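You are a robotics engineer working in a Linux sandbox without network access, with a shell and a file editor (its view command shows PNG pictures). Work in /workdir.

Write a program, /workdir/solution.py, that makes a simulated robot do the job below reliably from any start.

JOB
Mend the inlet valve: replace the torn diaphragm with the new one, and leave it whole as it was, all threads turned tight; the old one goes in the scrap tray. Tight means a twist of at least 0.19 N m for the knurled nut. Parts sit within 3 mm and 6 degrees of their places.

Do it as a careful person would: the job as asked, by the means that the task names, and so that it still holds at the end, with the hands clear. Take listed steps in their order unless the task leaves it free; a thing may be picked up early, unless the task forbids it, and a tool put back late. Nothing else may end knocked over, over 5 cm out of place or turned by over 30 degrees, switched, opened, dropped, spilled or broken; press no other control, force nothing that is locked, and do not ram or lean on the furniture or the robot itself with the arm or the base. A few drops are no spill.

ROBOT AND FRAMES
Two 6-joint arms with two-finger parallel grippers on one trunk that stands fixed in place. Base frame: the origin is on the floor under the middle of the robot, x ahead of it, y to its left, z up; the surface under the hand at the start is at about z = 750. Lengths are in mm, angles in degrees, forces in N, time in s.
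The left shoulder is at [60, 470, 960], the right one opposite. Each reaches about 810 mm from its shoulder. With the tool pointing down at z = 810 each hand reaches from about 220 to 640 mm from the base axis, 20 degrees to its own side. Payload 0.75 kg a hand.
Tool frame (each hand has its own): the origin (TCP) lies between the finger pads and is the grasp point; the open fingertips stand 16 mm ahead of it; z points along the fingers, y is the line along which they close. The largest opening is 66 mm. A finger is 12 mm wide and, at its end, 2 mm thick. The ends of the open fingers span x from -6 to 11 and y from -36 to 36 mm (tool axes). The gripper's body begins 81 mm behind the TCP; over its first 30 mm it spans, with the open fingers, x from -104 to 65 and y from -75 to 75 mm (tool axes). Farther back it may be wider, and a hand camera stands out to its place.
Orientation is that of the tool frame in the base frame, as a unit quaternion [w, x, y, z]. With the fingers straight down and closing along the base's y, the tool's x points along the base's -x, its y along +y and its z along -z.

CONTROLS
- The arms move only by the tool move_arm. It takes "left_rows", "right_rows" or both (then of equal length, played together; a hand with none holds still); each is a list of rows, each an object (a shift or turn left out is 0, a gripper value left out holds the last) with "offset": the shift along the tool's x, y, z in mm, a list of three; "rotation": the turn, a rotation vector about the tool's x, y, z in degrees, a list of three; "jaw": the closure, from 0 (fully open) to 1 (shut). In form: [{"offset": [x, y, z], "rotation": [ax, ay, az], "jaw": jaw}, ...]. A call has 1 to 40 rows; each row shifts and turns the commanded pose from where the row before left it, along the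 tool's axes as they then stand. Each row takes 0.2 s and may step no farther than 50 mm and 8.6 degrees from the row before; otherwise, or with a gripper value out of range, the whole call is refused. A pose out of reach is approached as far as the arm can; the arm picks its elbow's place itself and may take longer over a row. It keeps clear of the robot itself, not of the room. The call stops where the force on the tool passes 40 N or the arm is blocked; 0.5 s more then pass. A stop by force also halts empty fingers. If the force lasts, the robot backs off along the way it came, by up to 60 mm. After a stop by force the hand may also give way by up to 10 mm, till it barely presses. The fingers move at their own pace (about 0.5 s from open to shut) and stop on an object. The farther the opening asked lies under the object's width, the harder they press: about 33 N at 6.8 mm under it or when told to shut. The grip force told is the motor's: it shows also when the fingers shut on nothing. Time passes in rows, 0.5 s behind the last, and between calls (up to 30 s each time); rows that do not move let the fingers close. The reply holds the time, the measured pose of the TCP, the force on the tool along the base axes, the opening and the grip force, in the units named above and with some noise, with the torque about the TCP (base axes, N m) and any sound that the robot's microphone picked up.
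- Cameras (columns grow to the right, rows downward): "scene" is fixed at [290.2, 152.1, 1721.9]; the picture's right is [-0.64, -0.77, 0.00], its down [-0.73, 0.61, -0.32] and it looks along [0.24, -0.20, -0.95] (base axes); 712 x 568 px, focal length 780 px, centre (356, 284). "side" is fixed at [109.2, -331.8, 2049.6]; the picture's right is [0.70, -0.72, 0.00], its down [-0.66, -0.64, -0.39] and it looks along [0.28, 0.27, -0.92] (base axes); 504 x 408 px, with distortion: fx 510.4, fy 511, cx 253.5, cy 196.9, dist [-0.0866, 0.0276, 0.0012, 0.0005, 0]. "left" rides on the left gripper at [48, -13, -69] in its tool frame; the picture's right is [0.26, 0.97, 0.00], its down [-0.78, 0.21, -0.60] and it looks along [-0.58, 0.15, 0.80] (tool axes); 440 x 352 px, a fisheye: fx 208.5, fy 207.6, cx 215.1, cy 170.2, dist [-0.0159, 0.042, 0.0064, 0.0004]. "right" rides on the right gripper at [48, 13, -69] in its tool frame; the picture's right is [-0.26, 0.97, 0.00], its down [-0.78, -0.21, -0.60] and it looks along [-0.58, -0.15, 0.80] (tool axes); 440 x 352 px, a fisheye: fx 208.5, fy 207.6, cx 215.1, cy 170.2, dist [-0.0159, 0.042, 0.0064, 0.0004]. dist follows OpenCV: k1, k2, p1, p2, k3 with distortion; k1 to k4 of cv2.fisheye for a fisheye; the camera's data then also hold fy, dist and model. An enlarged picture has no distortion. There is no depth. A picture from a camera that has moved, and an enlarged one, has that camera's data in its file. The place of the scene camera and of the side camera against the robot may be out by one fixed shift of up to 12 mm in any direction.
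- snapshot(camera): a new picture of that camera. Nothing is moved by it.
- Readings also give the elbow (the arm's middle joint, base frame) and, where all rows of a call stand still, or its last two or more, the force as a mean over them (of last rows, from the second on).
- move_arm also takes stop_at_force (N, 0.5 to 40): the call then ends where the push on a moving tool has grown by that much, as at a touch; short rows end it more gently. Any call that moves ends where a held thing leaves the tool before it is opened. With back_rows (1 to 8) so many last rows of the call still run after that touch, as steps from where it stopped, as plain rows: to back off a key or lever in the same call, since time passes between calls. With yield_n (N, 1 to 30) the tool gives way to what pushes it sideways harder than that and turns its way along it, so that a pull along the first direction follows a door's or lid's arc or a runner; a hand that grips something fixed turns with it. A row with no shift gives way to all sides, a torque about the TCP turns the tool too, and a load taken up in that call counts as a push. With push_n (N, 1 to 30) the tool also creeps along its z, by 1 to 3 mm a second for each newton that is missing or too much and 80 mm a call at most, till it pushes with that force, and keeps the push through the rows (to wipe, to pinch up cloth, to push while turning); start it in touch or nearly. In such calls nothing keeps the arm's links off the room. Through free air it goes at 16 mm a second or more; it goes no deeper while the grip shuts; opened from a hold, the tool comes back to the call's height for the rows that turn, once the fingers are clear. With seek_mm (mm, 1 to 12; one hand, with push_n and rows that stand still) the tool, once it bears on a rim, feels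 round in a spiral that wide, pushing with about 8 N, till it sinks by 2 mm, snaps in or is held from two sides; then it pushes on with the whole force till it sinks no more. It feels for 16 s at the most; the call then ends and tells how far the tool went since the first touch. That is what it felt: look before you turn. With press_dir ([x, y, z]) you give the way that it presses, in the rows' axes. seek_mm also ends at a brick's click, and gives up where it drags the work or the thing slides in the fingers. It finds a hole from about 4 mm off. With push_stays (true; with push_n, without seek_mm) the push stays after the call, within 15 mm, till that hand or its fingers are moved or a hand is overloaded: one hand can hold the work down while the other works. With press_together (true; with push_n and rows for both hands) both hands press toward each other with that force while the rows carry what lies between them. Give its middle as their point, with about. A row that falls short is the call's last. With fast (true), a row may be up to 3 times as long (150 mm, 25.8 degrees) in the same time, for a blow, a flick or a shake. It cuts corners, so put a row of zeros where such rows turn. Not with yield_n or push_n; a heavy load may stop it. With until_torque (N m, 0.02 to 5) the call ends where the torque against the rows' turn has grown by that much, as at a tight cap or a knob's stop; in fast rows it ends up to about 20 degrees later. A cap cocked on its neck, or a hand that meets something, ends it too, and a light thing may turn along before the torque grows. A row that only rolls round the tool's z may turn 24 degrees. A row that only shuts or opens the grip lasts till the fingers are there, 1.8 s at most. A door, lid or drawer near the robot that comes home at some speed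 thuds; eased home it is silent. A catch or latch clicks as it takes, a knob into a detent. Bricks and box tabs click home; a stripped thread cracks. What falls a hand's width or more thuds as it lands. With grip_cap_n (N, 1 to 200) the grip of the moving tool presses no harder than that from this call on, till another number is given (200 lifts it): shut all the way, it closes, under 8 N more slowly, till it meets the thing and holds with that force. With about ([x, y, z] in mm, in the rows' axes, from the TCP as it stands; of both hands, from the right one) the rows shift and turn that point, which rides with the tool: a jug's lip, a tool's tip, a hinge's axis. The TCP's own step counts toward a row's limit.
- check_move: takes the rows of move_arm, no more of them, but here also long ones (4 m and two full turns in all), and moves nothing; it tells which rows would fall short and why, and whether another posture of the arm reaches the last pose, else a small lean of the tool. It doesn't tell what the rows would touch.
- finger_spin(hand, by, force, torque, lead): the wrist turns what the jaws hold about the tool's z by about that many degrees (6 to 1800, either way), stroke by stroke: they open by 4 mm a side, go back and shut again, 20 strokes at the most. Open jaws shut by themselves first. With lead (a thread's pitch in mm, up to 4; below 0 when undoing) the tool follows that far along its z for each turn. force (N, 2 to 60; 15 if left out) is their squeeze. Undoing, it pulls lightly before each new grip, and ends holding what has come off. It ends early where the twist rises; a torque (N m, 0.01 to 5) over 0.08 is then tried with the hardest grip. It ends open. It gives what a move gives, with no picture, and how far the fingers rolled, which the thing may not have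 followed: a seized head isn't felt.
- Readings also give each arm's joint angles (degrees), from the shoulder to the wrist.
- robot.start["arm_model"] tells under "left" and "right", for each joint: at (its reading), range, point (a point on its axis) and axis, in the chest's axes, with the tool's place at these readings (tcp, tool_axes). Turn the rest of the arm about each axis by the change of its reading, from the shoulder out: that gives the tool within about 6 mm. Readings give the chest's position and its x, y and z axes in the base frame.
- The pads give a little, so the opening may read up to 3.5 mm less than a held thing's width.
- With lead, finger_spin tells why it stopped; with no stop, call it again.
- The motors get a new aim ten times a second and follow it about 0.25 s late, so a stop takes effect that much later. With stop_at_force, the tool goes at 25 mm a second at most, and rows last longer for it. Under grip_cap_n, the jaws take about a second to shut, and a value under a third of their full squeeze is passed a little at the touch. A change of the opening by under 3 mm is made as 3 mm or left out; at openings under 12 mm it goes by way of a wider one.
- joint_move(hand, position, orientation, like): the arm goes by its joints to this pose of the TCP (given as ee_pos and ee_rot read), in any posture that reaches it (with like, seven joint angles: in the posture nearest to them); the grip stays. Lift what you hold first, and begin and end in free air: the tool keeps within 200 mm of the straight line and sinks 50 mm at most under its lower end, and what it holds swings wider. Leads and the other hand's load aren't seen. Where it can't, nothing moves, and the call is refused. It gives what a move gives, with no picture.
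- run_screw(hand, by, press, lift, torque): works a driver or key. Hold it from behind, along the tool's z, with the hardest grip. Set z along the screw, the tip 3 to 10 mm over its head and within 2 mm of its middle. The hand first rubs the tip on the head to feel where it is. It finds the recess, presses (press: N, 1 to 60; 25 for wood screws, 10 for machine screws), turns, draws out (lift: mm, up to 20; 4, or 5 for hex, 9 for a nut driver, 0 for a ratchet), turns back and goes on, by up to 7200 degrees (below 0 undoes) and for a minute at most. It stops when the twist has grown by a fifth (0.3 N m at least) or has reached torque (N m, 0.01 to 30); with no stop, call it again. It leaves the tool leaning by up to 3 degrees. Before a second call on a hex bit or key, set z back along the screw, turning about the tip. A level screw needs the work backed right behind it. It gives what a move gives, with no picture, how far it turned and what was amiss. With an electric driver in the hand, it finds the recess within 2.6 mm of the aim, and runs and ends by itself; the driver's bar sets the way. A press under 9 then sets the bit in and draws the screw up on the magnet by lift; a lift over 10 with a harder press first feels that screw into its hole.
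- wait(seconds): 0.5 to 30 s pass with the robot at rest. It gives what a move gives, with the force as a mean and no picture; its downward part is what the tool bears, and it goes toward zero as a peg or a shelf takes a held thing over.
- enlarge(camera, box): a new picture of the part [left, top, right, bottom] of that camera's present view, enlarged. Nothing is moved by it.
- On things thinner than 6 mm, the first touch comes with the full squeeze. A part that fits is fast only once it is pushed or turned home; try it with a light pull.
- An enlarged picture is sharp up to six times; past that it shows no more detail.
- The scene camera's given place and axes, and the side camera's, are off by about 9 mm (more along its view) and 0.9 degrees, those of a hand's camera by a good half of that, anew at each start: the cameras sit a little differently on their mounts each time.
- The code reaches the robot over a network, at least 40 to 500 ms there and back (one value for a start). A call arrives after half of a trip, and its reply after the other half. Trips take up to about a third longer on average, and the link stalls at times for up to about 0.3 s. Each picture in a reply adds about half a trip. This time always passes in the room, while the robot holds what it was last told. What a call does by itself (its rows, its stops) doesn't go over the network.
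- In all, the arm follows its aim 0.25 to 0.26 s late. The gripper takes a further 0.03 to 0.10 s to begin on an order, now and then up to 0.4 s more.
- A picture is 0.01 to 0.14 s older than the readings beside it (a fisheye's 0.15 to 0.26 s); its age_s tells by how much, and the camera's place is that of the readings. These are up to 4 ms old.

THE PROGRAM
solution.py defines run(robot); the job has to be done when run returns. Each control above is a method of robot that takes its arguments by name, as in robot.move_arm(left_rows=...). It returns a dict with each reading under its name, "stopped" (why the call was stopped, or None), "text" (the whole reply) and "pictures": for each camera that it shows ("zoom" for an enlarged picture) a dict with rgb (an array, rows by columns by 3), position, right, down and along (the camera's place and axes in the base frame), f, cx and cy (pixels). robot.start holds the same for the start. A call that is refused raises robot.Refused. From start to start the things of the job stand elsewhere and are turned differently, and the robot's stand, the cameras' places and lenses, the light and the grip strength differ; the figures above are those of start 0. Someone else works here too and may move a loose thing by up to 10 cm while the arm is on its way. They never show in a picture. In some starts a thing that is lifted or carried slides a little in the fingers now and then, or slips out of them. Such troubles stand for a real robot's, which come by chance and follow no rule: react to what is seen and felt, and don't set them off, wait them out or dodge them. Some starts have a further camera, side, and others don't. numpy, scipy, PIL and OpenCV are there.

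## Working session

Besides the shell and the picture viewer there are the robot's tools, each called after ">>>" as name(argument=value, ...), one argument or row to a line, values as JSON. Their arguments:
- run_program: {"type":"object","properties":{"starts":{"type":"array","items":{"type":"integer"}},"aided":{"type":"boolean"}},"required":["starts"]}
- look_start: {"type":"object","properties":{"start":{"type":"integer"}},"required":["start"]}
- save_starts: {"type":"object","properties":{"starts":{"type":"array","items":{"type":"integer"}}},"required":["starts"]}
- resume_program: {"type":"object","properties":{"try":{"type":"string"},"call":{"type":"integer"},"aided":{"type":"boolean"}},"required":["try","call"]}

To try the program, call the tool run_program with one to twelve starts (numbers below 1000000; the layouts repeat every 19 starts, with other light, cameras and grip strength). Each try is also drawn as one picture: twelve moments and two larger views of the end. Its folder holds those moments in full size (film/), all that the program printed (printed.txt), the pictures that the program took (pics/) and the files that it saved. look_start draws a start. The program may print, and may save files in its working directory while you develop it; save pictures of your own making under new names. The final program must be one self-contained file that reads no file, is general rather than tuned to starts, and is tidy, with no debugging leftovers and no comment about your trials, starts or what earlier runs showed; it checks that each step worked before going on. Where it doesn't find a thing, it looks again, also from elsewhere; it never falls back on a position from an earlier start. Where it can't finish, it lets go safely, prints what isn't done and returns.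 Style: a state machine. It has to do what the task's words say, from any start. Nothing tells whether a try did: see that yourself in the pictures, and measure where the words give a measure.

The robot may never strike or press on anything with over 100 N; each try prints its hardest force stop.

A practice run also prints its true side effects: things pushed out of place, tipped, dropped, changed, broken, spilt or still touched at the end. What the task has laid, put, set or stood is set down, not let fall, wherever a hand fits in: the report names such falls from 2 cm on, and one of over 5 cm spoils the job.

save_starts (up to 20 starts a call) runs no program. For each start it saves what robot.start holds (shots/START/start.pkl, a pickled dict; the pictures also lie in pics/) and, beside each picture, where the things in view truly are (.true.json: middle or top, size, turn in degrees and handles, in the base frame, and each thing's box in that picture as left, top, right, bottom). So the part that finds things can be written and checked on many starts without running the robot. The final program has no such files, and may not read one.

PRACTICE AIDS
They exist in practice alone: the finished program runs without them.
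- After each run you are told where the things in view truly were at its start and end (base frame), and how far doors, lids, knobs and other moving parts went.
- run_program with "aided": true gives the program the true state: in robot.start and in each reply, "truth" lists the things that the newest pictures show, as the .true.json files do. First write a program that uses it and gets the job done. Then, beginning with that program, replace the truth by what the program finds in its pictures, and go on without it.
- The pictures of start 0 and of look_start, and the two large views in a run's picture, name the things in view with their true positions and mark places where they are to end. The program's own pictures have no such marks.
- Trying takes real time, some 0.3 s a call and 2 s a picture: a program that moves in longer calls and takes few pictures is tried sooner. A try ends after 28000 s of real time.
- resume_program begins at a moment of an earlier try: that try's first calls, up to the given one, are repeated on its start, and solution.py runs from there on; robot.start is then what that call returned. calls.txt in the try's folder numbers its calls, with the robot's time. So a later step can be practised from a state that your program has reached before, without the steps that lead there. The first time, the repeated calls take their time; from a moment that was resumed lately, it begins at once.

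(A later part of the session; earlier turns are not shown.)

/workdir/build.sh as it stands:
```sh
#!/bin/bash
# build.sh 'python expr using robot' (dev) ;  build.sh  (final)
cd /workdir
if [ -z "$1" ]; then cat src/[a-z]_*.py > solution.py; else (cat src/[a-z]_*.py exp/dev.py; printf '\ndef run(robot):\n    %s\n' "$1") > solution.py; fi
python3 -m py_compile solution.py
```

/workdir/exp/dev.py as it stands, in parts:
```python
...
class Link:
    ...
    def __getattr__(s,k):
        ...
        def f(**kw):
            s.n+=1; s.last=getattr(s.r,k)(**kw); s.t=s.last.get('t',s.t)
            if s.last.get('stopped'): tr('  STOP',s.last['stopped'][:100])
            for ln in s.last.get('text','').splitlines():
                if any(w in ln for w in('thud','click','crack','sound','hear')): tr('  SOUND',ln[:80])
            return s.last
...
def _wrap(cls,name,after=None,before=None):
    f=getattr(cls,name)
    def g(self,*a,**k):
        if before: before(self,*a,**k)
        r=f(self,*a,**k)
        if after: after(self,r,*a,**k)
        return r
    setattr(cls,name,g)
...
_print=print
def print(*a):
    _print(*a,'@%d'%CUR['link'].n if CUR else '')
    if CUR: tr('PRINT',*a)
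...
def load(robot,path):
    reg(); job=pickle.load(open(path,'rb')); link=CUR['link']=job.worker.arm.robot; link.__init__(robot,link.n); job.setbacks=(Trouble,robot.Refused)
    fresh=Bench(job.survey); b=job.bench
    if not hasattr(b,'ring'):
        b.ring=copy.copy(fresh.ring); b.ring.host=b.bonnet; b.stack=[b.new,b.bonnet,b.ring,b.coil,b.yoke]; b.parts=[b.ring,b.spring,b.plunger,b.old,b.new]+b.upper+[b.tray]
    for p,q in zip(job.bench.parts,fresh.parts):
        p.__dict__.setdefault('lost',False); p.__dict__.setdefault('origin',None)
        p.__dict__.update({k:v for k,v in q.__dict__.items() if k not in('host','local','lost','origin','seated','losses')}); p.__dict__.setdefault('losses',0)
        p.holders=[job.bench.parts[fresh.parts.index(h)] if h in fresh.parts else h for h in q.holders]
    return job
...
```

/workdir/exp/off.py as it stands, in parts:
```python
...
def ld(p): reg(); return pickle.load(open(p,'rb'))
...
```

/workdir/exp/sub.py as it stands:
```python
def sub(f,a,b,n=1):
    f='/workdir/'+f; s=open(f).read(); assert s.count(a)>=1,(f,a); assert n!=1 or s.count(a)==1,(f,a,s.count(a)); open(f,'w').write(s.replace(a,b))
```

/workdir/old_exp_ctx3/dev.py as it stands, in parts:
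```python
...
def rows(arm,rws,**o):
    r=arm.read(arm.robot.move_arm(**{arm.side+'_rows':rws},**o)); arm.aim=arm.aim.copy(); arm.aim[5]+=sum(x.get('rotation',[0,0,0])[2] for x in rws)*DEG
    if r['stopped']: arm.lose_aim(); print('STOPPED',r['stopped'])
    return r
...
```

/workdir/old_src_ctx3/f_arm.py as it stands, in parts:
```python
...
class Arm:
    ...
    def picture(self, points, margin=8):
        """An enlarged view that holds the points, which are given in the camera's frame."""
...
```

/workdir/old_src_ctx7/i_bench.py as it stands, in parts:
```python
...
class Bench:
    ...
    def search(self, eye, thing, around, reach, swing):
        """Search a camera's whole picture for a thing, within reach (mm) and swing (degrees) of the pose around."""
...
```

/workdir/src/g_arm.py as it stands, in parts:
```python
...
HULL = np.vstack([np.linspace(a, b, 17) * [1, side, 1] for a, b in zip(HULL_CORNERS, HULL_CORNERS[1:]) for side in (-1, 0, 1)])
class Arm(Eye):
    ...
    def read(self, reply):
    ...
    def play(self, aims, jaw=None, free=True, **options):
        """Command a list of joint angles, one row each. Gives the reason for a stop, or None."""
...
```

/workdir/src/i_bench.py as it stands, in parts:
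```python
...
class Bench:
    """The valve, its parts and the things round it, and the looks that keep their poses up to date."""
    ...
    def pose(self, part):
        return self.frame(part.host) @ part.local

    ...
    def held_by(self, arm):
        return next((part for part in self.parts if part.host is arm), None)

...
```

```bash
cd /workdir && python3 - <<'E'
exec(open('exp/sub.py').read())
sub('exp/dev.py',"    fresh=Bench(job.survey); b=job.bench\n","    fresh=Bench(job.survey); b=job.bench\n    for h in job.hands: h.arm.__dict__.setdefault('berth',0.0)\n")
sub('exp/dev.py',"""if any(w in ln for w in('thud',""","""if any(w in ln for w in('out of reach','thud',""")
E
./build.sh "drive(begin(robot))"; head -5 exp/off.py | cut -c1-200; nproc; for r in 064_start168 064_start161 064_start164; do (timeout 500 python3 -W ignore exp/mc.py $r > /tmp/mc_$r.txt 2>&1 &) ; done; python3 -W ignore exp/mock.py 16 | tail -2; sleep 100; cat /tmp/mc_064*.txt | cut -c1-140
```

```text
# offline: gives all src + dev names, and ld(path)
import glob,os
os.environ['OMP_NUM_THREADS']='1'
_n=__name__; __name__='<run_path>'
for _f in sorted(glob.glob('/workdir/src/[a-z]_*.py'))+['/workdir/exp/dev.py']: exec(compile(open(_f).read(),_f,'exec'))
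2
The valve is mended, its nuts took 0.35 and 0.35 N m, and the torn diaphragm lies in the scrap tray. @812
mock 16 t 1198 calls 812
064_start161 to(304,188) bo(316,284) yo(496,456) co(392,448) kn(276,108) kn(376,360) 
   bad 0 of 175
064_start164 to(300,8) bo(300,-164) yo(448,-428) co(324,-268) kn(272,-68) kn(532,-380)
   knurled nut [184. -76. 752.] lean 0 yaw 113 gap 30 dv 265
   knurled nut [189. -34. 752.] lean 0 yaw -163 gap 30 dv 265
   knurled nut [186. -30. 752.] lean 0 yaw 54 gap 30 dv 268 
   bad 3 of 175
064_start168 to(260,-40) bo(276,-160) yo(416,-376) co(512,-220) kn(408,-244) kn(308,-252)
   torn diaphragm [182. -88. 749.] lean 0 yaw 87 gap 24 dv 236 
   bad 1 of 175
```

```bash
cd /workdir && python3 - <<'E'
import glob,re
for f in sorted(glob.glob('runs/0[456]*_start1??/trace.txt')):
    if f[5:8] not in ('043','046','050','062','064','065'): continue
    T=open(f).read().splitlines(); out=[]; act=''
    for i,l in enumerate(T):
        m=re.search(r'^ *(\d+) (PICK|SET_DOWN|INSERT|UNSCREW|RUN_DOWN) \w+ (.*) t ',l)
        if m: act=(m[2][:3].lower(),m[3].split()[-1][:4],int(m[1]))
        if 'PRINT' in l and 'slipped' in l and 'recover:' not in l and act[0]!='run':
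            nxt=next((x for x in T[i:] if 'FOUND' in x),'')
            m=re.search(r'lean (\d+).* on (\w+)',nxt)
            out.append('%s-%s+%d>%s'%(act[0],act[1],int(l.split()[0])-act[2],m and 'L'+m[1]+m[2][:1]))
    if out: print(f[5:8],f[14:17],' '.join(out))
E
sed -n 129,175p exp/dev.py | cut -c1-200
```

```text
043 104 pic-yoke+11>None
043 105 pic-yoke+10>None
043 109 ins-nut+7>None
046 112 uns-nut+85>L7N
046 118 ins-bonn+1>L1N
050 127 set-yoke+1>L0v ins-coil+1>L0N
050 128 ins-yoke+1>L0N
062 151 ins-coil+1>L89N
062 153 set-nut+4>L1N set-nut+1>L0v
062 154 set-nut+3>L1N
062 157 ins-yoke+1>L14N
064 158 uns-nut+90>L0v uns-nut+9>None
064 162 set-yoke+3>L1N ins-nut+1>L1N
064 166 uns-nut+75>L0v
065 166 uns-nut+8>L106N set-bonn+3>L106N
    Hand.go=g
    br=Job.bring
    def b(*a):
        CUR['bringing']=1
        try: br(*a)
        finally: CUR['bringing']=0
    Job.bring=b; globals()['TRIES']=5
    return job
def drill(job,plan):
    """spill each part from the ground, find it and stand it up"""
    todo=[]; spill(job,todo)
    for item in plan:
        part=[p for p in job.bench.parts if item[0] in p.name][0]; todo[:]=[item]; job.state=job.interrupted='build_up'; t0=CUR['link'].n
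        if part in job.bench.nuts: job.bench.parts[:2]=job.bench.parts[1::-1]
        try:
            try: job.use(job.worker).pick(part); job.worker.go(job.worker.arm.tool)
            except Trouble as t: tr('TROUBLE',t); job.state='recover'
            job.recover()
            for p in job.bench.lying():
                if p in(part,job.bench.plunger,job.bench.spring): job.bring(p,job.worker)
            print(item,'ok',_pose(part.local),'from',t0)
        except job.setbacks as t:
            print(item,'FAILED',t,'from',t0); job.leave()
        except Exception as e:
            tb=traceback.extract_tb(e.__traceback__); print('CRASH',repr(e)[:200],' < '.join('%s:%d'%(f.name,f.lineno) for f in tb[::-1])); break
        dump()
    job.leave(); job.worker.scan(job.survey.valve[:3,3]+[-60,-80,0]); dump()
def where(job,tag):
    l=CUR['link']
    for cam in [c.name for c in job.cameras]+['left','right']:
        r=l.snapshot(camera=cam)
        _print(tag,cam,[(t['name'],t.get('centre'),t.get('size')) for t in r.get('truth') or [] if 'spring' in t['name'] or 'bonnet' in t['name']])
def corner(job,plan):
    """lay the yoke by the stand with an end grip, then fetch it"""
    h,b=job.worker,job.bench; y=b.yoke; job.state=job.interrupted='build_up'
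    for x,yy,yaw in plan:
        t0=CUR['link'].n
        try:
            goal=upright(x,yy,floor_at(b,np.array([x,yy])),yaw*DEG); best=None
            here=y.local; y.local=goal; g=h.best_pinch(y)[1]; y.local=here
            best=(np.inf,) if g is None else min([(h.effort(here@turn(z=f)@g)+h.hindrance(y,turn(z=f)@g),turn(z=f)@g,goal@turn(z=f)) for f in (0,np.pi)],key=lambda c:c[0])
            if CUR.get('dry'): print(x,yy,yaw,best[0],g is not None and (apply(g,[0,0,PINCH])[0],lean_of(g@DOWN)/DEG)); continue
            if not np.isfinite(best[0]): print('cannot lay',x,yy,yaw); continue
            job.use(h).pick(y,best[1]); tool=lambda:h.tool_for(y,best[2])
            h.go_over(tool()); h.arm.step_to(shift(z=30)@tool()); h.check_load(y); h.arm.settle(shift(z=10)@tool(),2,2.5,3); h.arm.sink(shift(z=-3)@tool()); h.let_go(y,None)
            b.lose(y); job.state='recover'; job.recover(); print('found',_pose(y.local),'at hand',h.has_at_hand(y))
            job.bring(y,h); print((x,yy,yaw),'ok',_pose(y.local),'from',t0)
```

```bash
cd /workdir && cat >> exp/dev.py <<'E'
def butter(job,count,span=16):
    """practice only: let parts fall at random moments of some carries"""
    link=CUR['link']; rng=np.random.default_rng([int(abs(v)*10) for v in link.start['right_ee_pos']+link.start['right_wrist_force']])
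    picks=set(rng.choice(span,count,replace=False).tolist()); st=dict(n=-1,left=None)
    def taken(s,r,part):
        st['n']+=1; st['left']=int(rng.choice(4,p=[0.05,0.15,0.35,0.45])) if st['n'] in picks else None
    _wrap(Hand,'take',taken)
    def move(**kw):
        call=Link.__getattr__(link,'move_arm'); key=next(k for k in kw if k.endswith('_rows'))
        arm=next(h.arm for h in job.hands if key.startswith(h.arm.name)); part=job.bench.held_by(arm)
        if part is None or st['left'] is None: return call(**kw)
        st['left']-=1
        if st['left']>=0: return call(**kw)
        st['left']=None; k=int(rng.integers(min(len(kw[key]),8))); rows=[dict(r) for r in kw[key][:k+3]]
        rows[k]['jaw']=float(np.clip(1-(arm.opening+9)/66,0,1)); call(**{key:rows})
        r=dict(call(**{key:[{'jaw':1.0}]})); r['stopped']='drill: the held thing left the tool'
        arm.read(r); print('DRILL',part.name,job.bench.pose(part)[:3,3].round())
        return r
    link.move_arm=move
    return job
E
./build.sh "drive(butter(begin(robot),4))"; python3 -W ignore exp/mock.py 4 2>&1| tail -12 | cut -c1-200
```

```text
DRILL knurled nut [ 429. -134.  905.] @257
take_off_nuts: something has slipped out of the right hand @257
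DRILL yoke [428. -96. 882.] @284
strip: something has slipped out of the right hand @284
DRILL new diaphragm [ 411. -233.  905.] @419
build_up: something has slipped out of the right hand @419
DRILL torn diaphragm [296.   4. 905.] @763
scrap_old: something has slipped out of the left hand @763
The valve is mended, its nuts took 0.35 and 0.35 N m, and the torn diaphragm lies in the scrap tray. @811
mock 4 t 1188 calls 811
```

>>> run_program(
  starts=[100,101,102,103,106,107,108,110,111,113],
  aided=true,
)

```text
start 100: the program ran to its end; ended at 2500 s after 1442 calls; force stops 0; side effects: none; picture: runs/068_start100/film.png
truly, at the start (base frame, mm): inlet valve body middle [448.0, -82.0, 816.0], turned -87.0 degrees; new diaphragm middle [418.0, -215.0, 770.0], turned -129.0 degrees; valve bonnet middle [448.0, -82.0, 832.0], turned -87.0 degrees; spacer ring middle [448.0, -82.0, 819.0], turned -87.0 degrees; solenoid coil middle [437.0, -83.0, 839.0], turned -87.0 degrees; yoke plate middle [448.0, -82.0, 857.0], turned -87.0 degrees; coil plug middle [413.0, -84.0, 842.0], turned -87.0 degrees; knurled nut middle [446.0, -44.0, 869.0], turned -87.0 degrees; knurled nut middle [450.0, -120.0, 869.0], turned -87.0 degrees; inlet scrap top [435.0, 162.0, 763.0], turned -97.0 degrees; scrap tray middle [435.0, 162.0, 770.0], turned -97.0 degrees; inlet valve parts board middle [470.0, -58.0, 754.0], turned -97.0 degrees; teal napkin middle [620.0, -505.0, 769.0], its own corners [[691.0, -513.0, 752.0], [665.0, -587.0, 751.0], [624.0, -536.0, 799.0], [642.0, -422.0, 751.0]], 26% lying open; inlet valve leaflet middle [754.0, -98.0, 883.0], turned -93.0 degrees
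truly, at the end (base frame, mm): inlet valve body middle [440.0, -85.0, 816.0], turned -85.0 degrees; new diaphragm middle [417.0, -215.0, 770.0], turned -129.0 degrees; plunger middle [565.0, -53.0, 765.0], turned 22.0 degrees; return spring middle [421.0, -73.0, 807.0], turned 125.0 degrees; valve bonnet middle [277.0, -105.0, 781.0], turned -120.0 degrees; spacer ring middle [278.0, -105.0, 768.0], turned -119.0 degrees; solenoid coil middle [390.0, -440.0, 765.0], turned -119.0 degrees; yoke plate middle [476.0, -293.0, 763.0], turned -150.0 degrees; coil plug middle [370.0, -428.0, 768.0], turned -119.0 degrees; knurled nut middle [377.0, -286.0, 766.0], turned 5.0 degrees; knurled nut middle [290.0, -202.0, 757.0], turned 41.0 degrees; torn diaphragm middle [440.0, -84.0, 800.0], turned -83.0 degrees; inlet scrap top [435.0, 162.0, 763.0], turned -97.0 degrees; scrap tray middle [435.0, 162.0, 770.0], turned -97.0 degrees; teal napkin middle [620.0, -505.0, 769.0], its own corners [[691.0, -513.0, 752.0], [665.0, -587.0, 751.0], [624.0, -536.0, 799.0], [642.0, -422.0, 751.0]], 26% lying open; green shorts middle [702.0, 479.0, 781.0], its own corners (two of the hem, then the upper outer ends) [[742.0, 525.0, 751.0], [636.0, 506.0, 751.0], [624.0, 494.0, 784.0], [699.0, 584.0, 752.0]], the middle of its top edge [622.0, 444.0, 807.0], 22% lying open
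DRILL plunger [ 444. -132.  913.] @413
move_plunger: something has slipped out of the right hand @413
The plunger shows nowhere; it will be felt for where it came from. @572
move_plunger: the grip on the plunger is 0.0 mm wide @583
The spring shows nowhere; it will be felt for where it came from. @794
move_plunger: no hand gets at the plunger @798
The spring shows nowhere; it will be felt for where it came from. @1005
move_plunger: no hand gets at the plunger @1008
The spring shows nowhere; it will be felt for where it came from. @1206
move_plunger: no hand gets at the plunger @1209
move_plunger: no hand gets at the plunger @1380
move_plunger: no hand gets at the plunger @1410
move_plunger: no hand gets at the plunger @1440
Not done: the new diaphragm is not fitted; the bonnet is not fitted; the spacer ring is not fitted; the coil is not fitted; the yoke is not fitted; the nuts are not tightened; the torn diaphragm is not in the scrap tray; move_plunger was given up. @1442

start 101: the program ran to its end; ended at 1482 s after 1054 calls; force stops 0; side effects: none; picture: runs/068_start101/film.png
truly, at the start (base frame, mm): inlet valve body middle [491.0, -140.0, 816.0], turned -83.0 degrees; new diaphragm middle [421.0, -267.0, 770.0], turned -145.0 degrees; valve bonnet middle [491.0, -140.0, 832.0], turned -83.0 degrees; solenoid coil middle [480.0, -141.0, 839.0], turned -83.0 degrees; yoke plate middle [491.0, -140.0, 857.0], turned -83.0 degrees; coil plug middle [456.0, -144.0, 842.0], turned -83.0 degrees; knurled nut middle [486.0, -102.0, 869.0], turned -83.0 degrees; knurled nut middle [496.0, -178.0, 869.0], turned -83.0 degrees; inlet scrap top [463.0, 113.0, 763.0], turned -96.0 degrees; scrap tray middle [463.0, 113.0, 770.0],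 turned -96.0 degrees; inlet valve parts board middle [498.0, -108.0, 754.0], turned -96.0 degrees; teal napkin middle [619.0, -556.0, 769.0], its own corners [[691.0, -564.0, 752.0], [665.0, -637.0, 751.0], [624.0, -586.0, 799.0], [642.0, -472.0, 751.0]], 26% lying open
truly, at the end (base frame, mm): inlet valve body middle [486.0, -139.0, 816.0], turned -81.0 degrees; new diaphragm middle [487.0, -139.0, 800.0], turned -2.0 degrees; valve bonnet middle [487.0, -138.0, 832.0], turned -81.0 degrees; spacer ring middle [486.0, -138.0, 819.0], turned -85.0 degrees; solenoid coil middle [475.0, -140.0, 839.0], turned -81.0 degrees; yoke plate middle [487.0, -138.0, 857.0], turned -81.0 degrees; coil plug middle [452.0, -143.0, 842.0], turned -81.0 degrees; knurled nut middle [481.0, -102.0, 869.0], turned 173.0 degrees; knurled nut middle [492.0, -177.0, 869.0], turned 136.0 degrees; torn diaphragm middle [462.0, 114.0, 774.0], turned -130.0 degrees; inlet scrap top [463.0, 113.0, 763.0], turned -96.0 degrees; teal napkin middle [619.0, -556.0, 769.0], its own corners [[691.0, -564.0, 752.0], [665.0, -637.0, 751.0], [624.0, -586.0, 799.0], [642.0, -472.0, 751.0]], 26% lying open; scrap tray middle [463.0, 113.0, 770.0], turned -96.0 degrees; inlet valve parts board middle [499.0, -107.0, 754.0], turned -96.0 degrees; green shorts middle [702.0, 428.0, 781.0], its own corners (two of the hem, then the upper outer ends) [[743.0, 475.0, 751.0], [636.0, 455.0, 751.0], [624.0, 444.0, 784.0], [699.0, 534.0, 752.0]], the middle of its top edge [622.0, 394.0, 807.0], 22% lying open
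DRILL bonnet [ 421. -122.  916.] @365
strip: something has slipped out of the right hand @365
DRILL plunger [ 485. -146.  891.] @476
move_plunger: something has slipped out of the right hand @476
DRILL yoke [ 498. -336.  773.] @672
build_up: something has slipped out of the right hand @672
DRILL yoke [ 499. -336.  774.] @710
build_up: something has slipped out of the right hand @710
The valve is mended, its nuts took 0.26 and 0.35 N m, and the torn diaphragm lies in the scrap tray. @1054

start 102: the program ran to its end; ended at 1886 s after 1164 calls; force stops 0; side effects: none; picture: runs/068_start102/film.png
truly, at the start (base frame, mm): inlet valve body middle [457.0, 55.0, 816.0], turned -91.0 degrees; new diaphragm middle [411.0, -187.0, 770.0], turned 10.0 degrees; valve bonnet middle [457.0, 55.0, 832.0], turned -91.0 degrees; spacer ring middle [457.0, 55.0, 819.0], turned -91.0 degrees; solenoid coil middle [446.0, 56.0, 839.0], turned -91.0 degrees; yoke plate middle [457.0, 55.0, 857.0], turned -91.0 degrees; coil plug middle [422.0, 56.0, 842.0], turned -91.0 degrees; knurled nut middle [458.0, 93.0, 869.0], turned -91.0 degrees; knurled nut middle [457.0, 17.0, 869.0], turned -91.0 degrees; inlet scrap top [423.0, 244.0, 763.0], turned -93.0 degrees; scrap tray middle [423.0, 244.0, 770.0], turned -93.0 degrees; inlet valve parts board middle [470.0, 25.0, 754.0], turned -93.0 degrees
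truly, at the end (base frame, mm): inlet valve body middle [451.0, 57.0, 816.0], turned -89.0 degrees; new diaphragm middle [451.0, 57.0, 800.0], turned -22.0 degrees; valve bonnet middle [452.0, 57.0, 832.0], turned -89.0 degrees; spacer ring middle [452.0, 58.0, 819.0], turned -89.0 degrees; solenoid coil middle [441.0, 56.0, 839.0], turned -89.0 degrees; yoke plate middle [452.0, 57.0, 857.0], turned -89.0 degrees; coil plug middle [417.0, 56.0, 842.0], turned -89.0 degrees; knurled nut middle [450.0, 95.0, 869.0], turned 108.0 degrees; knurled nut middle [452.0, 19.0, 869.0], turned 155.0 degrees; torn diaphragm middle [424.0, 244.0, 774.0], turned -3.0 degrees; inlet scrap top [423.0, 244.0, 763.0], turned -93.0 degrees; scrap tray middle [423.0, 244.0, 770.0], turned -93.0 degrees; teal napkin middle [620.0, -455.0, 769.0], its own corners [[691.0, -463.0, 752.0], [665.0, -537.0, 751.0], [624.0, -486.0, 799.0], [642.0, -372.0, 751.0]], 26% lying open; green shorts middle [702.0, 529.0, 781.0], its own corners (two of the hem, then the upper outer ends) [[742.0, 575.0, 751.0], [636.0, 556.0, 751.0], [624.0, 544.0, 784.0], [699.0, 634.0, 752.0]], the middle of its top edge [622.0, 494.0, 807.0], 22% lying open
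DRILL new diaphragm [334. -57. 907.] @135
bring_near: something has slipped out of the right hand @135
DRILL new diaphragm [354. -82. 913.] @180
bring_near: something has slipped out of the right hand @180
DRILL knurled nut [430. 116. 903.] @337
take_off_nuts: something has slipped out of the left hand @337
take_off_nuts: something has slipped out of the left hand @364
DRILL yoke [471. 191. 912.] @766
build_up: something has slipped out of the left hand @766
The valve is mended, its nuts took 0.43 and 0.32 N m, and the torn diaphragm lies in the scrap tray. @1164

start 103: the program ran to its end; ended at 2055 s after 1334 calls; force stops 0; side effects: none; picture: runs/068_start103/film.png
truly, at the start (base frame, mm): inlet valve body middle [567.0, -200.0, 816.0], turned -128.0 degrees; new diaphragm middle [435.0, -279.0, 767.0], turned -160.0 degrees; valve bonnet middle [567.0, -200.0, 832.0], turned -128.0 degrees; spacer ring middle [567.0, -200.0, 819.0], turned -128.0 degrees; solenoid coil middle [558.0, -193.0, 839.0], turned -128.0 degrees; yoke plate middle [567.0, -200.0, 857.0], turned -128.0 degrees; coil plug middle [539.0, -178.0, 842.0], turned -128.0 degrees; knurled nut middle [590.0, -170.0, 869.0], turned -128.0 degrees; knurled nut middle [544.0, -230.0, 869.0], turned -128.0 degrees; inlet scrap top [500.0, 85.0, 763.0], turned -90.0 degrees; scrap tray middle [500.0, 85.0, 770.0], turned -90.0 degrees; inlet valve parts board middle [560.0, -130.0, 754.0], turned -90.0 degrees
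truly, at the end (base frame, mm): inlet valve body middle [562.0, -201.0, 816.0], turned -129.0 degrees; new diaphragm middle [562.0, -201.0, 800.0], turned -144.0 degrees; valve bonnet middle [562.0, -202.0, 832.0], turned -129.0 degrees; spacer ring middle [563.0, -202.0, 819.0], turned 144.0 degrees; solenoid coil middle [553.0, -195.0, 839.0], turned -129.0 degrees; yoke plate middle [562.0, -202.0, 857.0], turned -129.0 degrees; coil plug middle [535.0, -180.0, 842.0], turned -129.0 degrees; knurled nut middle [586.0, -172.0, 869.0], turned 133.0 degrees; knurled nut middle [538.0, -231.0, 869.0], turned 106.0 degrees; torn diaphragm middle [498.0, 87.0, 774.0], turned -3.0 degrees; inlet scrap top [500.0, 85.0, 763.0], turned -90.0 degrees
bring_near: the new diaphragm is not where it was @125
DRILL yoke [ 532. -223.  908.] @383
strip: something has slipped out of the right hand @383
DRILL yoke [ 367. -348.  912.] @415
strip: something has slipped out of the right hand @415
DRILL bonnet [ 445. -193.  921.] @505
strip: something has slipped out of the right hand @505
DRILL torn diaphragm [ 531. -223.  894.] @615
take_out_old: something has slipped out of the right hand @615
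take_out_old: no hand gets at the torn diaphragm @663
The valve is mended, its nuts took 0.37 and 0.44 N m, and the torn diaphragm lies in the scrap tray. @1334

start 106: the program ran to its end; ended at 2866 s after 1465 calls; force stops 0; side effects: none; picture: runs/068_start106/film.png
truly, at the start (base frame, mm): inlet valve body middle [476.0, 47.0, 816.0], turned -102.0 degrees; new diaphragm middle [421.0, -160.0, 770.0], turned -118.0 degrees; valve bonnet middle [476.0, 47.0, 832.0], turned -102.0 degrees; spacer ring middle [476.0, 47.0, 819.0], turned -102.0 degrees; solenoid coil middle [465.0, 49.0, 839.0], turned -102.0 degrees; yoke plate middle [476.0, 47.0, 857.0], turned -102.0 degrees; coil plug middle [442.0, 54.0, 842.0], turned -102.0 degrees; knurled nut middle [484.0, 84.0, 869.0], turned -102.0 degrees; knurled nut middle [469.0, 10.0, 869.0], turned -102.0 degrees; inlet scrap top [428.0, 200.0, 763.0], turned -87.0 degrees; scrap tray middle [428.0, 200.0, 770.0], turned -87.0 degrees; inlet valve parts board middle [500.0, -11.0, 754.0], turned -87.0 degrees
truly, at the end (base frame, mm): inlet valve body middle [429.0, 61.0, 816.0], turned -107.0 degrees; new diaphragm middle [280.0, -42.0, 761.0], turned -89.0 degrees; plunger middle [429.0, 61.0, 820.0], turned -112.0 degrees; return spring middle [328.0, -70.0, 756.0], turned -97.0 degrees; valve bonnet middle [398.0, 54.0, 858.0], turned -99.0 degrees; spacer ring middle [402.0, 62.0, 849.0], turned -156.0 degrees; solenoid coil middle [275.0, 76.0, 765.0], turned -121.0 degrees; yoke plate middle [403.0, 381.0, 754.0], turned -31.0 degrees; coil plug middle [255.0, 88.0, 768.0], turned -121.0 degrees; knurled nut middle [321.0, 237.0, 757.0], turned 5.0 degrees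; knurled nut middle [526.0, 251.0, 766.0], turned 31.0 degrees; torn diaphragm middle [429.0, 60.0, 800.0], turned -115.0 degrees; inlet scrap top [426.0, 202.0, 763.0], turned -88.0 degrees; scrap tray middle [426.0, 202.0, 770.0], turned -88.0 degrees; teal napkin middle [619.0, -456.0, 769.0], its own corners [[691.0, -464.0, 752.0], [665.0, -537.0, 751.0], [624.0, -486.0, 799.0], [642.0, -372.0, 751.0]], 26% lying open; green shorts middle [702.0, 528.0, 781.0], its own corners (two of the hem, then the upper outer ends) [[743.0, 575.0, 751.0], [636.0, 555.0, 751.0], [624.0, 544.0, 784.0], [699.0, 634.0, 752.0]], the middle of its top edge [622.0, 494.0, 807.0], 22% lying open
DRILL yoke [425.  62. 912.] @380
strip: something has slipped out of the left hand @380
DRILL bonnet [477. 147. 905.] @465
strip: something has slipped out of the left hand @465
The bonnet shows nowhere; it will be felt for where it came from. @687
strip: the hand does not get down to the bonnet @698
The spacer ring shows nowhere; it will be felt for where it came from. @1162
strip: no hand gets at the bonnet @1162
The bonnet shows nowhere; it will be felt for where it came from. @1386
strip: no hand gets at the bonnet @1386
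recover: the valve is not to be found @1412
recover: the valve is not to be found @1438
recover: the valve is not to be found @1463
Not done: the new diaphragm is not fitted; the bonnet is not fitted; the spacer ring is not fitted; the coil is not fitted; the yoke is not fitted; the nuts are not tightened; the torn diaphragm is not in the scrap tray; strip was given up. @1465

start 107: the program ran to its end; ended at 1539 s after 764 calls; force stops 0; side effects: none; picture: runs/068_start107/film.png
truly, at the start (base frame, mm): inlet valve body middle [479.0, -56.0, 816.0], turned -72.0 degrees; new diaphragm middle [500.0, -266.0, 770.0], turned 40.0 degrees; valve bonnet middle [479.0, -56.0, 832.0], turned -72.0 degrees; spacer ring middle [479.0, -56.0, 819.0], turned -72.0 degrees; solenoid coil middle [468.0, -60.0, 839.0], turned -72.0 degrees; yoke plate middle [479.0, -56.0, 857.0], turned -72.0 degrees; coil plug middle [445.0, -67.0, 842.0], turned -72.0 degrees; knurled nut middle [467.0, -20.0, 869.0], turned -72.0 degrees; knurled nut middle [490.0, -93.0, 869.0], turned -72.0 degrees; inlet scrap top [401.0, 183.0, 763.0], turned -83.0 degrees; scrap tray middle [401.0, 183.0, 770.0], turned -83.0 degrees; inlet valve parts board middle [487.0, -23.0, 754.0], turned -83.0 degrees; inlet valve leaflet middle [783.0, -78.0, 883.0], turned -91.0 degrees
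truly, at the end (base frame, mm): inlet valve body middle [452.0, -117.0, 816.0], turned -67.0 degrees; new diaphragm middle [500.0, -267.0, 770.0], turned 40.0 degrees; valve bonnet middle [452.0, -116.0, 832.0], turned -67.0 degrees; spacer ring middle [451.0, -116.0, 819.0], turned -69.0 degrees; solenoid coil middle [440.0, -120.0, 839.0], turned -69.0 degrees; yoke plate middle [452.0, -116.0, 858.0], turned -67.0 degrees; coil plug middle [418.0, -128.0, 842.0], turned -69.0 degrees; knurled nut middle [191.0, -310.0, 763.0], turned -129.0 degrees; knurled nut middle [467.0, -152.0, 869.0], turned -60.0 degrees; inlet scrap top [400.0, 182.0, 763.0], turned -83.0 degrees; scrap tray middle [400.0, 182.0, 770.0], turned -83.0 degrees; teal napkin middle [619.0, -506.0, 769.0], its own corners [[691.0, -514.0, 752.0], [665.0, -587.0, 751.0], [624.0, -536.0, 799.0], [642.0, -422.0, 751.0]], 26% lying open; green shorts middle [702.0, 478.0, 781.0], its own corners (two of the hem, then the upper outer ends) [[743.0, 525.0, 751.0], [636.0, 505.0, 751.0], [624.0, 494.0, 784.0], [699.0, 584.0, 752.0]], the middle of its top edge [622.0, 444.0, 807.0], 22% lying open
DRILL knurled nut [437. -52. 891.] @230
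take_off_nuts: something has slipped out of the right hand @230
take_off_nuts: something has slipped out of the right hand @257
DRILL knurled nut [433. -55. 897.] @276
take_off_nuts: something has slipped out of the right hand @276
DRILL knurled nut [ 383. -334.  918.] @365
take_off_nuts: something has slipped out of the right hand @365
take_off_nuts: no hand gets at the knurled nut @428
The knurled nut shows nowhere; it will be felt for where it came from. @585
take_off_nuts: no hand gets at the knurled nut @585
take_off_nuts: no hand gets at the knurled nut @701
take_off_nuts: no hand gets at the knurled nut @762
Not done: the new diaphragm is not fitted; the bonnet is not fitted; the spacer ring is not fitted; the coil is not fitted; the yoke is not fitted; the nuts are not tightened; the torn diaphragm is not in the scrap tray; take_off_nuts was given up. @764

start 108: the program ran to its end; ended at 1255 s after 745 calls; force stops 0; side effects: none; picture: runs/068_start108/film.png
truly, at the start (base frame, mm): inlet valve body middle [492.0, -106.0, 816.0], turned -116.0 degrees; new diaphragm middle [487.0, -376.0, 770.0], turned 169.0 degrees; valve bonnet middle [492.0, -106.0, 832.0], turned -116.0 degrees; spacer ring middle [492.0, -106.0, 819.0], turned -116.0 degrees; solenoid coil middle [481.0, -101.0, 839.0], turned -116.0 degrees; yoke plate middle [492.0, -106.0, 857.0], turned -116.0 degrees; coil plug middle [460.0, -90.0, 842.0], turned -116.0 degrees; knurled nut middle [508.0, -72.0, 869.0], turned -116.0 degrees; knurled nut middle [475.0, -140.0, 869.0], turned -116.0 degrees; inlet scrap top [448.0, 85.0, 763.0], turned -90.0 degrees; scrap tray middle [448.0, 85.0, 770.0], turned -90.0 degrees; inlet valve parts board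 middle [507.0, -130.0, 754.0], turned -90.0 degrees
truly, at the end (base frame, mm): inlet valve body middle [464.0, -128.0, 816.0], turned -115.0 degrees; new diaphragm middle [493.0, -246.0, 773.0], turned -162.0 degrees; plunger middle [486.0, -228.0, 767.0], turned -163.0 degrees; return spring middle [549.0, -378.0, 765.0], turned 17.0 degrees; valve bonnet middle [301.0, -133.0, 781.0], turned -120.0 degrees; spacer ring middle [301.0, -133.0, 768.0], turned -120.0 degrees; solenoid coil middle [293.0, -242.0, 765.0], turned -90.0 degrees; yoke plate middle [537.0, -282.0, 763.0], turned -150.0 degrees; coil plug middle [270.0, -242.0, 768.0], turned -90.0 degrees; knurled nut middle [446.0, -308.0, 766.0], turned -24.0 degrees; knurled nut middle [348.0, -321.0, 757.0], turned -20.0 degrees; torn diaphragm middle [297.0, -34.0, 761.0], turned -119.0 degrees; inlet scrap top [447.0, 84.0, 763.0], turned -90.0 degrees; teal napkin middle [619.0, -606.0, 769.0], its own corners [[691.0, -614.0, 752.0], [665.0, -687.0, 751.0], [624.0, -636.0, 799.0], [642.0, -522.0, 751.0]], 26% lying open; inlet valve parts board middle [506.0, -131.0, 754.0], turned -90.0 degrees; scrap tray middle [447.0, 84.0, 770.0], turned -90.0 degrees
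DRILL yoke [ 468. -128.  883.] @351
strip: something has slipped out of the right hand @351
DRILL new diaphragm [ 489. -188.  913.] @540
build_up: something has slipped out of the right hand @540
move_plunger: no hand gets at the spring @636
move_plunger: the right arm does not reach far enough @706
move_plunger: the right arm does not reach far enough @711
move_plunger: the right arm does not reach far enough @715
move_plunger: the right arm does not reach far enough @719
move_plunger: the right arm does not reach far enough @723
move_plunger: the right arm does not reach far enough @727
move_plunger: the right arm does not reach far enough @731
Not done: the new diaphragm is not fitted; the bonnet is not fitted; the spacer ring is not fitted; the coil is not fitted; the yoke is not fitted; the nuts are not tightened; the torn diaphragm is not in the scrap tray; move_plunger was given up. @745

start 110: the program ran to its end; ended at 1475 s after 1038 calls; force stops 0; side effects: none; picture: runs/068_start110/film.png
truly, at the start (base frame, mm): inlet valve body middle [437.0, -82.0, 816.0], turned -88.0 degrees; new diaphragm middle [426.0, -198.0, 770.0], turned -97.0 degrees; valve bonnet middle [437.0, -82.0, 832.0], turned -88.0 degrees; spacer ring middle [437.0, -82.0, 819.0], turned -88.0 degrees; solenoid coil middle [426.0, -82.0, 839.0], turned -88.0 degrees; yoke plate middle [437.0, -82.0, 857.0], turned -88.0 degrees; coil plug middle [402.0, -83.0, 842.0], turned -88.0 degrees; knurled nut middle [436.0, -44.0, 869.0], turned -88.0 degrees; knurled nut middle [438.0, -120.0, 869.0], turned -88.0 degrees; inlet scrap top [412.0, 194.0, 763.0], turned -92.0 degrees; scrap tray middle [412.0, 194.0, 770.0], turned -92.0 degrees; inlet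 valve parts board middle [466.0, -23.0, 754.0], turned -92.0 degrees
truly, at the end (base frame, mm): inlet valve body middle [429.0, -81.0, 816.0], turned -83.0 degrees; new diaphragm middle [429.0, -81.0, 800.0], turned -16.0 degrees; valve bonnet middle [429.0, -81.0, 832.0], turned -83.0 degrees; spacer ring middle [429.0, -81.0, 819.0], turned -83.0 degrees; solenoid coil middle [417.0, -83.0, 839.0], turned -83.0 degrees; yoke plate middle [429.0, -81.0, 857.0], turned -83.0 degrees; coil plug middle [394.0, -86.0, 842.0], turned -83.0 degrees; knurled nut middle [425.0, -43.0, 869.0], turned 110.0 degrees; knurled nut middle [433.0, -119.0, 869.0], turned -152.0 degrees; torn diaphragm middle [413.0, 193.0, 774.0], turned -114.0 degrees; inlet scrap top [412.0, 193.0, 763.0], turned -92.0 degrees; scrap tray middle [412.0, 193.0, 770.0], turned -92.0 degrees; teal napkin middle [620.0, -505.0, 769.0], its own corners [[691.0, -513.0, 752.0], [665.0, -587.0, 751.0], [624.0, -536.0, 799.0], [642.0, -422.0, 751.0]], 26% lying open; green shorts middle [702.0, 479.0, 781.0], its own corners (two of the hem, then the upper outer ends) [[742.0, 525.0, 751.0], [636.0, 506.0, 751.0], [624.0, 494.0, 784.0], [699.0, 584.0, 752.0]], the middle of its top edge [622.0, 444.0, 807.0], 22% lying open
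DRILL knurled nut [ 438. -123.  906.] @308
take_off_nuts: something has slipped out of the right hand @308
strip: something has slipped out of the right hand @368
DRILL bonnet [435. -87. 905.] @431
strip: something has slipped out of the right hand @431
DRILL plunger [437. -87. 908.] @495
move_plunger: something has slipped out of the right hand @495
DRILL bonnet [ 433. -425.  764.] @617
build_up: something has slipped out of the right hand @617
recover: something has slipped out of the right hand @618
The valve is mended, its nuts took 0.34 and 0.44 N m, and the torn diaphragm lies in the scrap tray. @1038

start 111: the program ran to its end; ended at 1072 s after 726 calls; force stops 0; side effects: none; picture: runs/068_start111/film.png
truly, at the start (base frame, mm): inlet valve body middle [445.0, -32.0, 816.0], turned -76.0 degrees; new diaphragm middle [411.0, 134.0, 770.0], turned 66.0 degrees; valve bonnet middle [445.0, -32.0, 832.0], turned -76.0 degrees; spacer ring middle [445.0, -32.0, 819.0], turned -76.0 degrees; solenoid coil middle [433.0, -35.0, 839.0], turned -76.0 degrees; yoke plate middle [445.0, -32.0, 857.0], turned -76.0 degrees; coil plug middle [411.0, -40.0, 842.0], turned -76.0 degrees; knurled nut middle [435.0, 5.0, 869.0], turned -76.0 degrees; knurled nut middle [454.0, -69.0, 869.0], turned -76.0 degrees; inlet scrap top [408.0, 238.0, 763.0], turned -89.0 degrees; inlet valve parts board middle [471.0, 24.0, 754.0], turned -89.0 degrees; scrap tray middle [408.0, 238.0, 770.0], turned -89.0 degrees
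truly, at the end (base frame, mm): inlet valve body middle [450.0, -79.0, 816.0], turned -89.0 degrees; new diaphragm middle [284.0, 38.0, 761.0], turned 37.0 degrees; plunger middle [443.0, -89.0, 824.0], turned -84.0 degrees; return spring middle [437.0, -97.0, 836.0], turned -67.0 degrees; valve bonnet middle [473.0, -155.0, 845.0], turned 122.0 degrees; spacer ring middle [471.0, -152.0, 832.0], turned 160.0 degrees; solenoid coil middle [468.0, -151.0, 862.0], turned -148.0 degrees; yoke plate middle [418.0, -386.0, 765.0], turned 170.0 degrees; coil plug middle [456.0, -133.0, 872.0], turned -148.0 degrees; knurled nut middle [407.0, -238.0, 766.0], turned 5.0 degrees; knurled nut middle [312.0, -234.0, 757.0], turned 34.0 degrees; torn diaphragm middle [450.0, -80.0, 807.0], turned -84.0 degrees; inlet scrap top [407.0, 237.0, 763.0], turned -89.0 degrees; scrap tray middle [407.0, 237.0, 770.0], turned -89.0 degrees; teal napkin middle [620.0, -455.0, 769.0], its own corners [[691.0, -463.0, 752.0], [665.0, -537.0, 751.0], [624.0, -486.0, 799.0], [642.0, -372.0, 751.0]], 26% lying open; green shorts middle [702.0, 529.0, 781.0], its own corners (two of the hem, then the upper outer ends) [[742.0, 575.0, 751.0], [636.0, 556.0, 751.0], [624.0, 544.0, 784.0], [699.0, 634.0, 752.0]], the middle of its top edge [622.0, 494.0, 807.0], 22% lying open
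DRILL yoke [414. -64. 907.] @384
strip: something has slipped out of the right hand @384
The yoke shows nowhere; it will be felt for where it came from. @553
strip: the yoke has slipped out of the fingers @570
recover: the valve is not to be found @596
recover: the valve is not to be found @622
recover: the valve is not to be found @648
recover: the valve is not to be found @674
recover: the valve is not to be found @699
recover: the valve is not to be found @724
Not done: the new diaphragm is not fitted; the bonnet is not fitted; the spacer ring is not fitted; the coil is not fitted; the yoke is not fitted; the nuts are not tightened; the torn diaphragm is not in the scrap tray; strip was given up. @726

start 113: the program ran to its end; ended at 945 s after 492 calls; force stops 0; side effects: inlet nut0 on the floor; picture: runs/068_start113/film.png
truly, at the start (base frame, mm): inlet valve body middle [462.0, -31.0, 816.0], turned -72.0 degrees; new diaphragm middle [461.0, -263.0, 770.0], turned -175.0 degrees; valve bonnet middle [462.0, -31.0, 832.0], turned -72.0 degrees; spacer ring middle [462.0, -31.0, 819.0], turned -72.0 degrees; solenoid coil middle [451.0, -34.0, 839.0], turned -72.0 degrees; yoke plate middle [462.0, -31.0, 857.0], turned -72.0 degrees; coil plug middle [428.0, -41.0, 842.0], turned -72.0 degrees; knurled nut middle [450.0, 6.0, 869.0], turned -72.0 degrees; knurled nut middle [473.0, -67.0, 869.0], turned -72.0 degrees; inlet scrap top [401.0, 191.0, 763.0], turned -90.0 degrees; scrap tray middle [401.0, 191.0, 770.0], turned -90.0 degrees; inlet valve parts board middle [461.0, -24.0, 754.0], turned -90.0 degrees; inlet valve leaflet middle [768.0, -116.0, 883.0], turned -84.0 degrees
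truly, at the end (base frame, mm): inlet valve body middle [423.0, -63.0, 816.0], turned -65.0 degrees; new diaphragm middle [460.0, -264.0, 770.0], turned -175.0 degrees; valve bonnet middle [423.0, -63.0, 832.0], turned -65.0 degrees; spacer ring middle [423.0, -63.0, 819.0], turned -65.0 degrees; solenoid coil middle [413.0, -67.0, 839.0], turned -65.0 degrees; yoke plate middle [423.0, -63.0, 858.0], turned -65.0 degrees; coil plug middle [391.0, -77.0, 842.0], turned -65.0 degrees; knurled nut middle [2157.0, -1268.0, 13.0], turned -4.0 degrees; knurled nut middle [439.0, -97.0, 869.0], turned -65.0 degrees; inlet scrap top [400.0, 190.0, 763.0], turned -90.0 degrees; scrap tray middle [400.0, 190.0, 770.0], turned -90.0 degrees; teal napkin middle [620.0, -505.0, 769.0], its own corners [[691.0, -513.0, 752.0], [665.0, -587.0, 751.0], [624.0, -536.0, 799.0], [642.0, -422.0, 751.0]], 26% lying open; green shorts middle [702.0, 479.0, 781.0], its own corners (two of the hem, then the upper outer ends) [[742.0, 525.0, 751.0], [636.0, 506.0, 751.0], [624.0, 494.0, 784.0], [699.0, 584.0, 752.0]], the middle of its top edge [622.0, 444.0, 807.0], 22% lying open
DRILL knurled nut [ 422. -120.  920.] @242
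take_off_nuts: something has slipped out of the right hand @242
The knurled nut shows nowhere; it will be felt for where it came from. @399
take_off_nuts: the grip on a nut is 5.1 mm wide @411
recover: something has slipped out of the right hand @412
take_off_nuts: the grip on a nut is 5.1 mm wide @426
take_off_nuts: the grip on a nut is 0.0 mm wide @440
take_off_nuts: the grip on a nut is 0.0 mm wide @454
take_off_nuts: the grip on a nut is 0.0 mm wide @472
take_off_nuts: the grip on a nut is 5.1 mm wide @486
Not done: the new diaphragm is not fitted; the bonnet is not fitted; the spacer ring is not fitted; the coil is not fitted; the yoke is not fitted; the nuts are not tightened; the torn diaphragm is not in the scrap tray; take_off_nuts was given up. @492
```

```bash
cd /workdir
grep -h "out of reach\|falls short" runs/068_*/trace.txt | head -5; awk '$1>=378 && $1<=572' runs/068_start111/trace.txt | sed 's/knurled //; s/  */ /g' | cut -c1-150 | head -70
```

```text
 378 settle [-0.4 -0. 0.3]
 379 jaw 0 29.0
 382 see#87 r yoke@hand 0.89 n243 [ 0. 0. 0.1 -0.4 -0.1 -0.2]
 382 spot yoke [ 416. -380. 749.]
 382 SET_DOWN right yoke t 569
 384 PRINT DRILL yoke [414. -64. 907.]
 384 PRINT strip: something has slipped out of the right hand
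 384 === STATE recover t 571
 386 jaw 26 25.9
 391 see#88 r valve 0.93 n244 [ 0.3 -0.5 -0.5 0.2 -0.1 0. ]
 391 EXAMINE right yoke t 579
 395 exam#2 69/0.65/L3; 54/0.68/L15; 47/0.53/L1
 398 exam#2 63/0.47/L4; 27/0.93/L1; 0/0.00/L0
 401 exam#2 75/0.55/L3; 27/0.00/L1; 0/0.00/L0
 401 refined 75 -> 75 [406. -65. 845.] lean 3 yaw -71
 410 strays [[512.0, 291.0, 762.0], [749.0, 277.0, 753.0], [540.0, 404.0, 753.0], [682.0, 374.0, 753.0], [325.0, -517.0, 753.0], [438.0, 503.0, 753.0]
 412 EXAMINE left yoke t 619
 416 exam#3 -81/0.33/L0; -88/0.36/L0
 423 exam#5 -74/0.05/L0; -79/0.30/L0; -95/0.23/L0
 423 EXAMINE left yoke t 636
 427 exam#6 -74/0.15/L0; -90/0.20/L0; -154/0.17/L0
 431 exam#7 -38/0.35/L0; -62/0.25/L0; -115/0.19/L0
 436 exam#8 -86/0.24/L0; -88/0.21/L0; -176/0.05/L0
 436 EXAMINE left yoke t 656
 446 exam#11 -252/0.02/L0
 448 EXAMINE right yoke t 680
 452 exam#12 15/0.00/L2; 8/0.53/L3; 0/0.00/L0
 456 exam#12 32/0.56/L3; 15/0.94/L0; 5/0.47/L3
 459 exam#12 68/0.74/L2; 15/0.00/L0; 0/0.00/L0
 459 refined 68 -> 68 [453. -76. 765.] lean 2 yaw -71
 459 EXAMINE right yoke t 698
 464 exam#13 -110/0.13/L0; -116/0.09/L0; -174/0.12/L0
 468 exam#14 -144/0.14/L0; -162/0.14/L0; -196/0.10/L0
 472 exam#15 -115/0.05/L0; -174/0.09/L0; -187/0.07/L0
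 472 EXAMINE right yoke t 720
 476 exam#16 0/0.00/L0; -12/0.39/L0; -21/0.24/L0
 480 exam#17 0/0.00/L0; 0/0.00/L0; -38/0.05/L0
 484 exam#18 0/0.00/L0; 0/0.00/L0; 0/0.00/L0
 504 strays []
 506 EXAMINE right yoke t 773
 510 exam#19 0/0.00/L0; 0/0.00/L0; -6/0.25/L0
 514 exam#20 29/0.00/L4; 0/0.00/L0; 0/0.00/L0
 517 exam#20 29/0.00/L4; 0/0.00/L0; -6/0.00/L0
 517 refined 29 -> 29 [457. -78. 756.] lean 4 yaw -71
 520 EXAMINE left yoke t 798
 524 exam#21 -137/0.09/L0; -166/0.11/L0; -194/0.05/L0
 528 exam#22 -161/0.12/L0; -165/0.11/L0; -186/0.09/L0
 532 exam#23 -168/0.13/L0; -171/0.13/L0; -191/0.10/L0
 532 EXAMINE left yoke t 816
 536 exam#24 14/0.67/L4; 8/0.80/L0; -12/0.43/L0
 539 exam#24 53/0.93/L1; 15/0.82/L0; 11/0.65/L4
 542 exam#24 117/0.87/L1; 26/0.55/L2; 15/0.00/L0
 542 refined 117 -> 117 [439. -29. 762.] lean 1 yaw -71
 542 EXAMINE left yoke t 839
 546 exam#25 -7/0.48/L14; -22/0.46/L7; -38/0.40/L0
 550 exam#25 -31/0.45/L14; -58/0.42/L7; -150/0.26/L0
 553 exam#25 -89/0.34/L14; -163/0.21/L7; -252/0.24/L0
 553 refined -89 -> -89 [701. 234. 746.] lean 14 yaw -99
 553 PRINT The yoke shows nowhere; it will be felt for where it came from.
 553 === STATE strip t 860
 555 PICK right yoke t 867
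 559 see#89 r valve 0.77 n291 [-0.1 0.5 -0. -0. -0.1 0.1]
 561 see#90 r valve 0.69 n232 [ 0.2 -0.1 -0. -0. -0.2 0. ]
 561 see#91 r valve 0.69 n231 [ 0.2 -0.1 -0.1 -0. -0.3 0. ]
 562 settle [ 0.7 -0.6 0.7]
 563 jaw 0 27.0
 566 see#92 r yoke@hand 0.32 n82 [ 0. 1. 0.2 -0.2 0.1 0.5]
 566 see#93 r yoke@hand 0.41 n106 [ 2.4 1.1 -2.3 -0.2 15.5 0.3]
 566 see#94 r yoke@hand 0.28 n70 [ 2. 0.5 -0.9 -0.1 14.3 -0.9]
 566 spot yoke [ 416. -380. 748.]
```

```bash
cd /workdir && cat > exp/ov.py <<'E'
import sys
exec(open('/workdir/exp/off.py').read())
rows=[]
for a in sys.argv[1:]:
    run,n=a.split(':'); f=min((f for f in glob.glob(f'/workdir/runs/{run}/overview*.pkl') if int(f.split('overview')[1][:-4])>int(n)),key=lambda f:int(f.split('overview')[1][:-4]))
    S=ld(f); _print(f)
    rows.append(np.hstack([np.asarray(s.picture['rgb'] if hasattr(s,'picture') else s.rgb,np.uint8) for s in S[:3]]))
cv2.imwrite('/tmp/o.png',np.vstack(rows)[...,::-1])
E
grep -n "class Snapshot" -A14 src/e_eyes.py; python3 -W ignore exp/ov.py 068_start111:384 068_start106:465
```

```text
49:class Snapshot:
50-    """A camera's whole picture, in which things are looked up by their places in the room."""
51-
52-    def __init__(self, picture, camera):
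53-        self.picture, self.camera = picture, camera
54-
55-    def features(self, blur):
56-        """Each pixel's tone, and how much of an edge lies near it."""
57-        tone = log_colour(cv2.GaussianBlur(np.float32(self.picture['rgb']), (0, 0), blur)) / TONE_SCALE
58-        step = np.sum(np.square(cv2.morphologyEx(tone, cv2.MORPH_GRADIENT, np.ones((2 * int(blur + 1) + 1,) * 2))), axis=2)
59-        return np.dstack([tone, EDGE_WEIGHT * step / (step + 0.5)])
60-
61-    def layer(self, image, xs, ys, height):
62-        """What an image of this picture's size holds on a level grid; zero out of view."""
63-        grid = np.dstack(np.broadcast_arrays(xs[:, None], ys[None], height))
/workdir/runs/068_start111/overview410.pkl
/workdir/runs/068_start106/overview483.pkl
```

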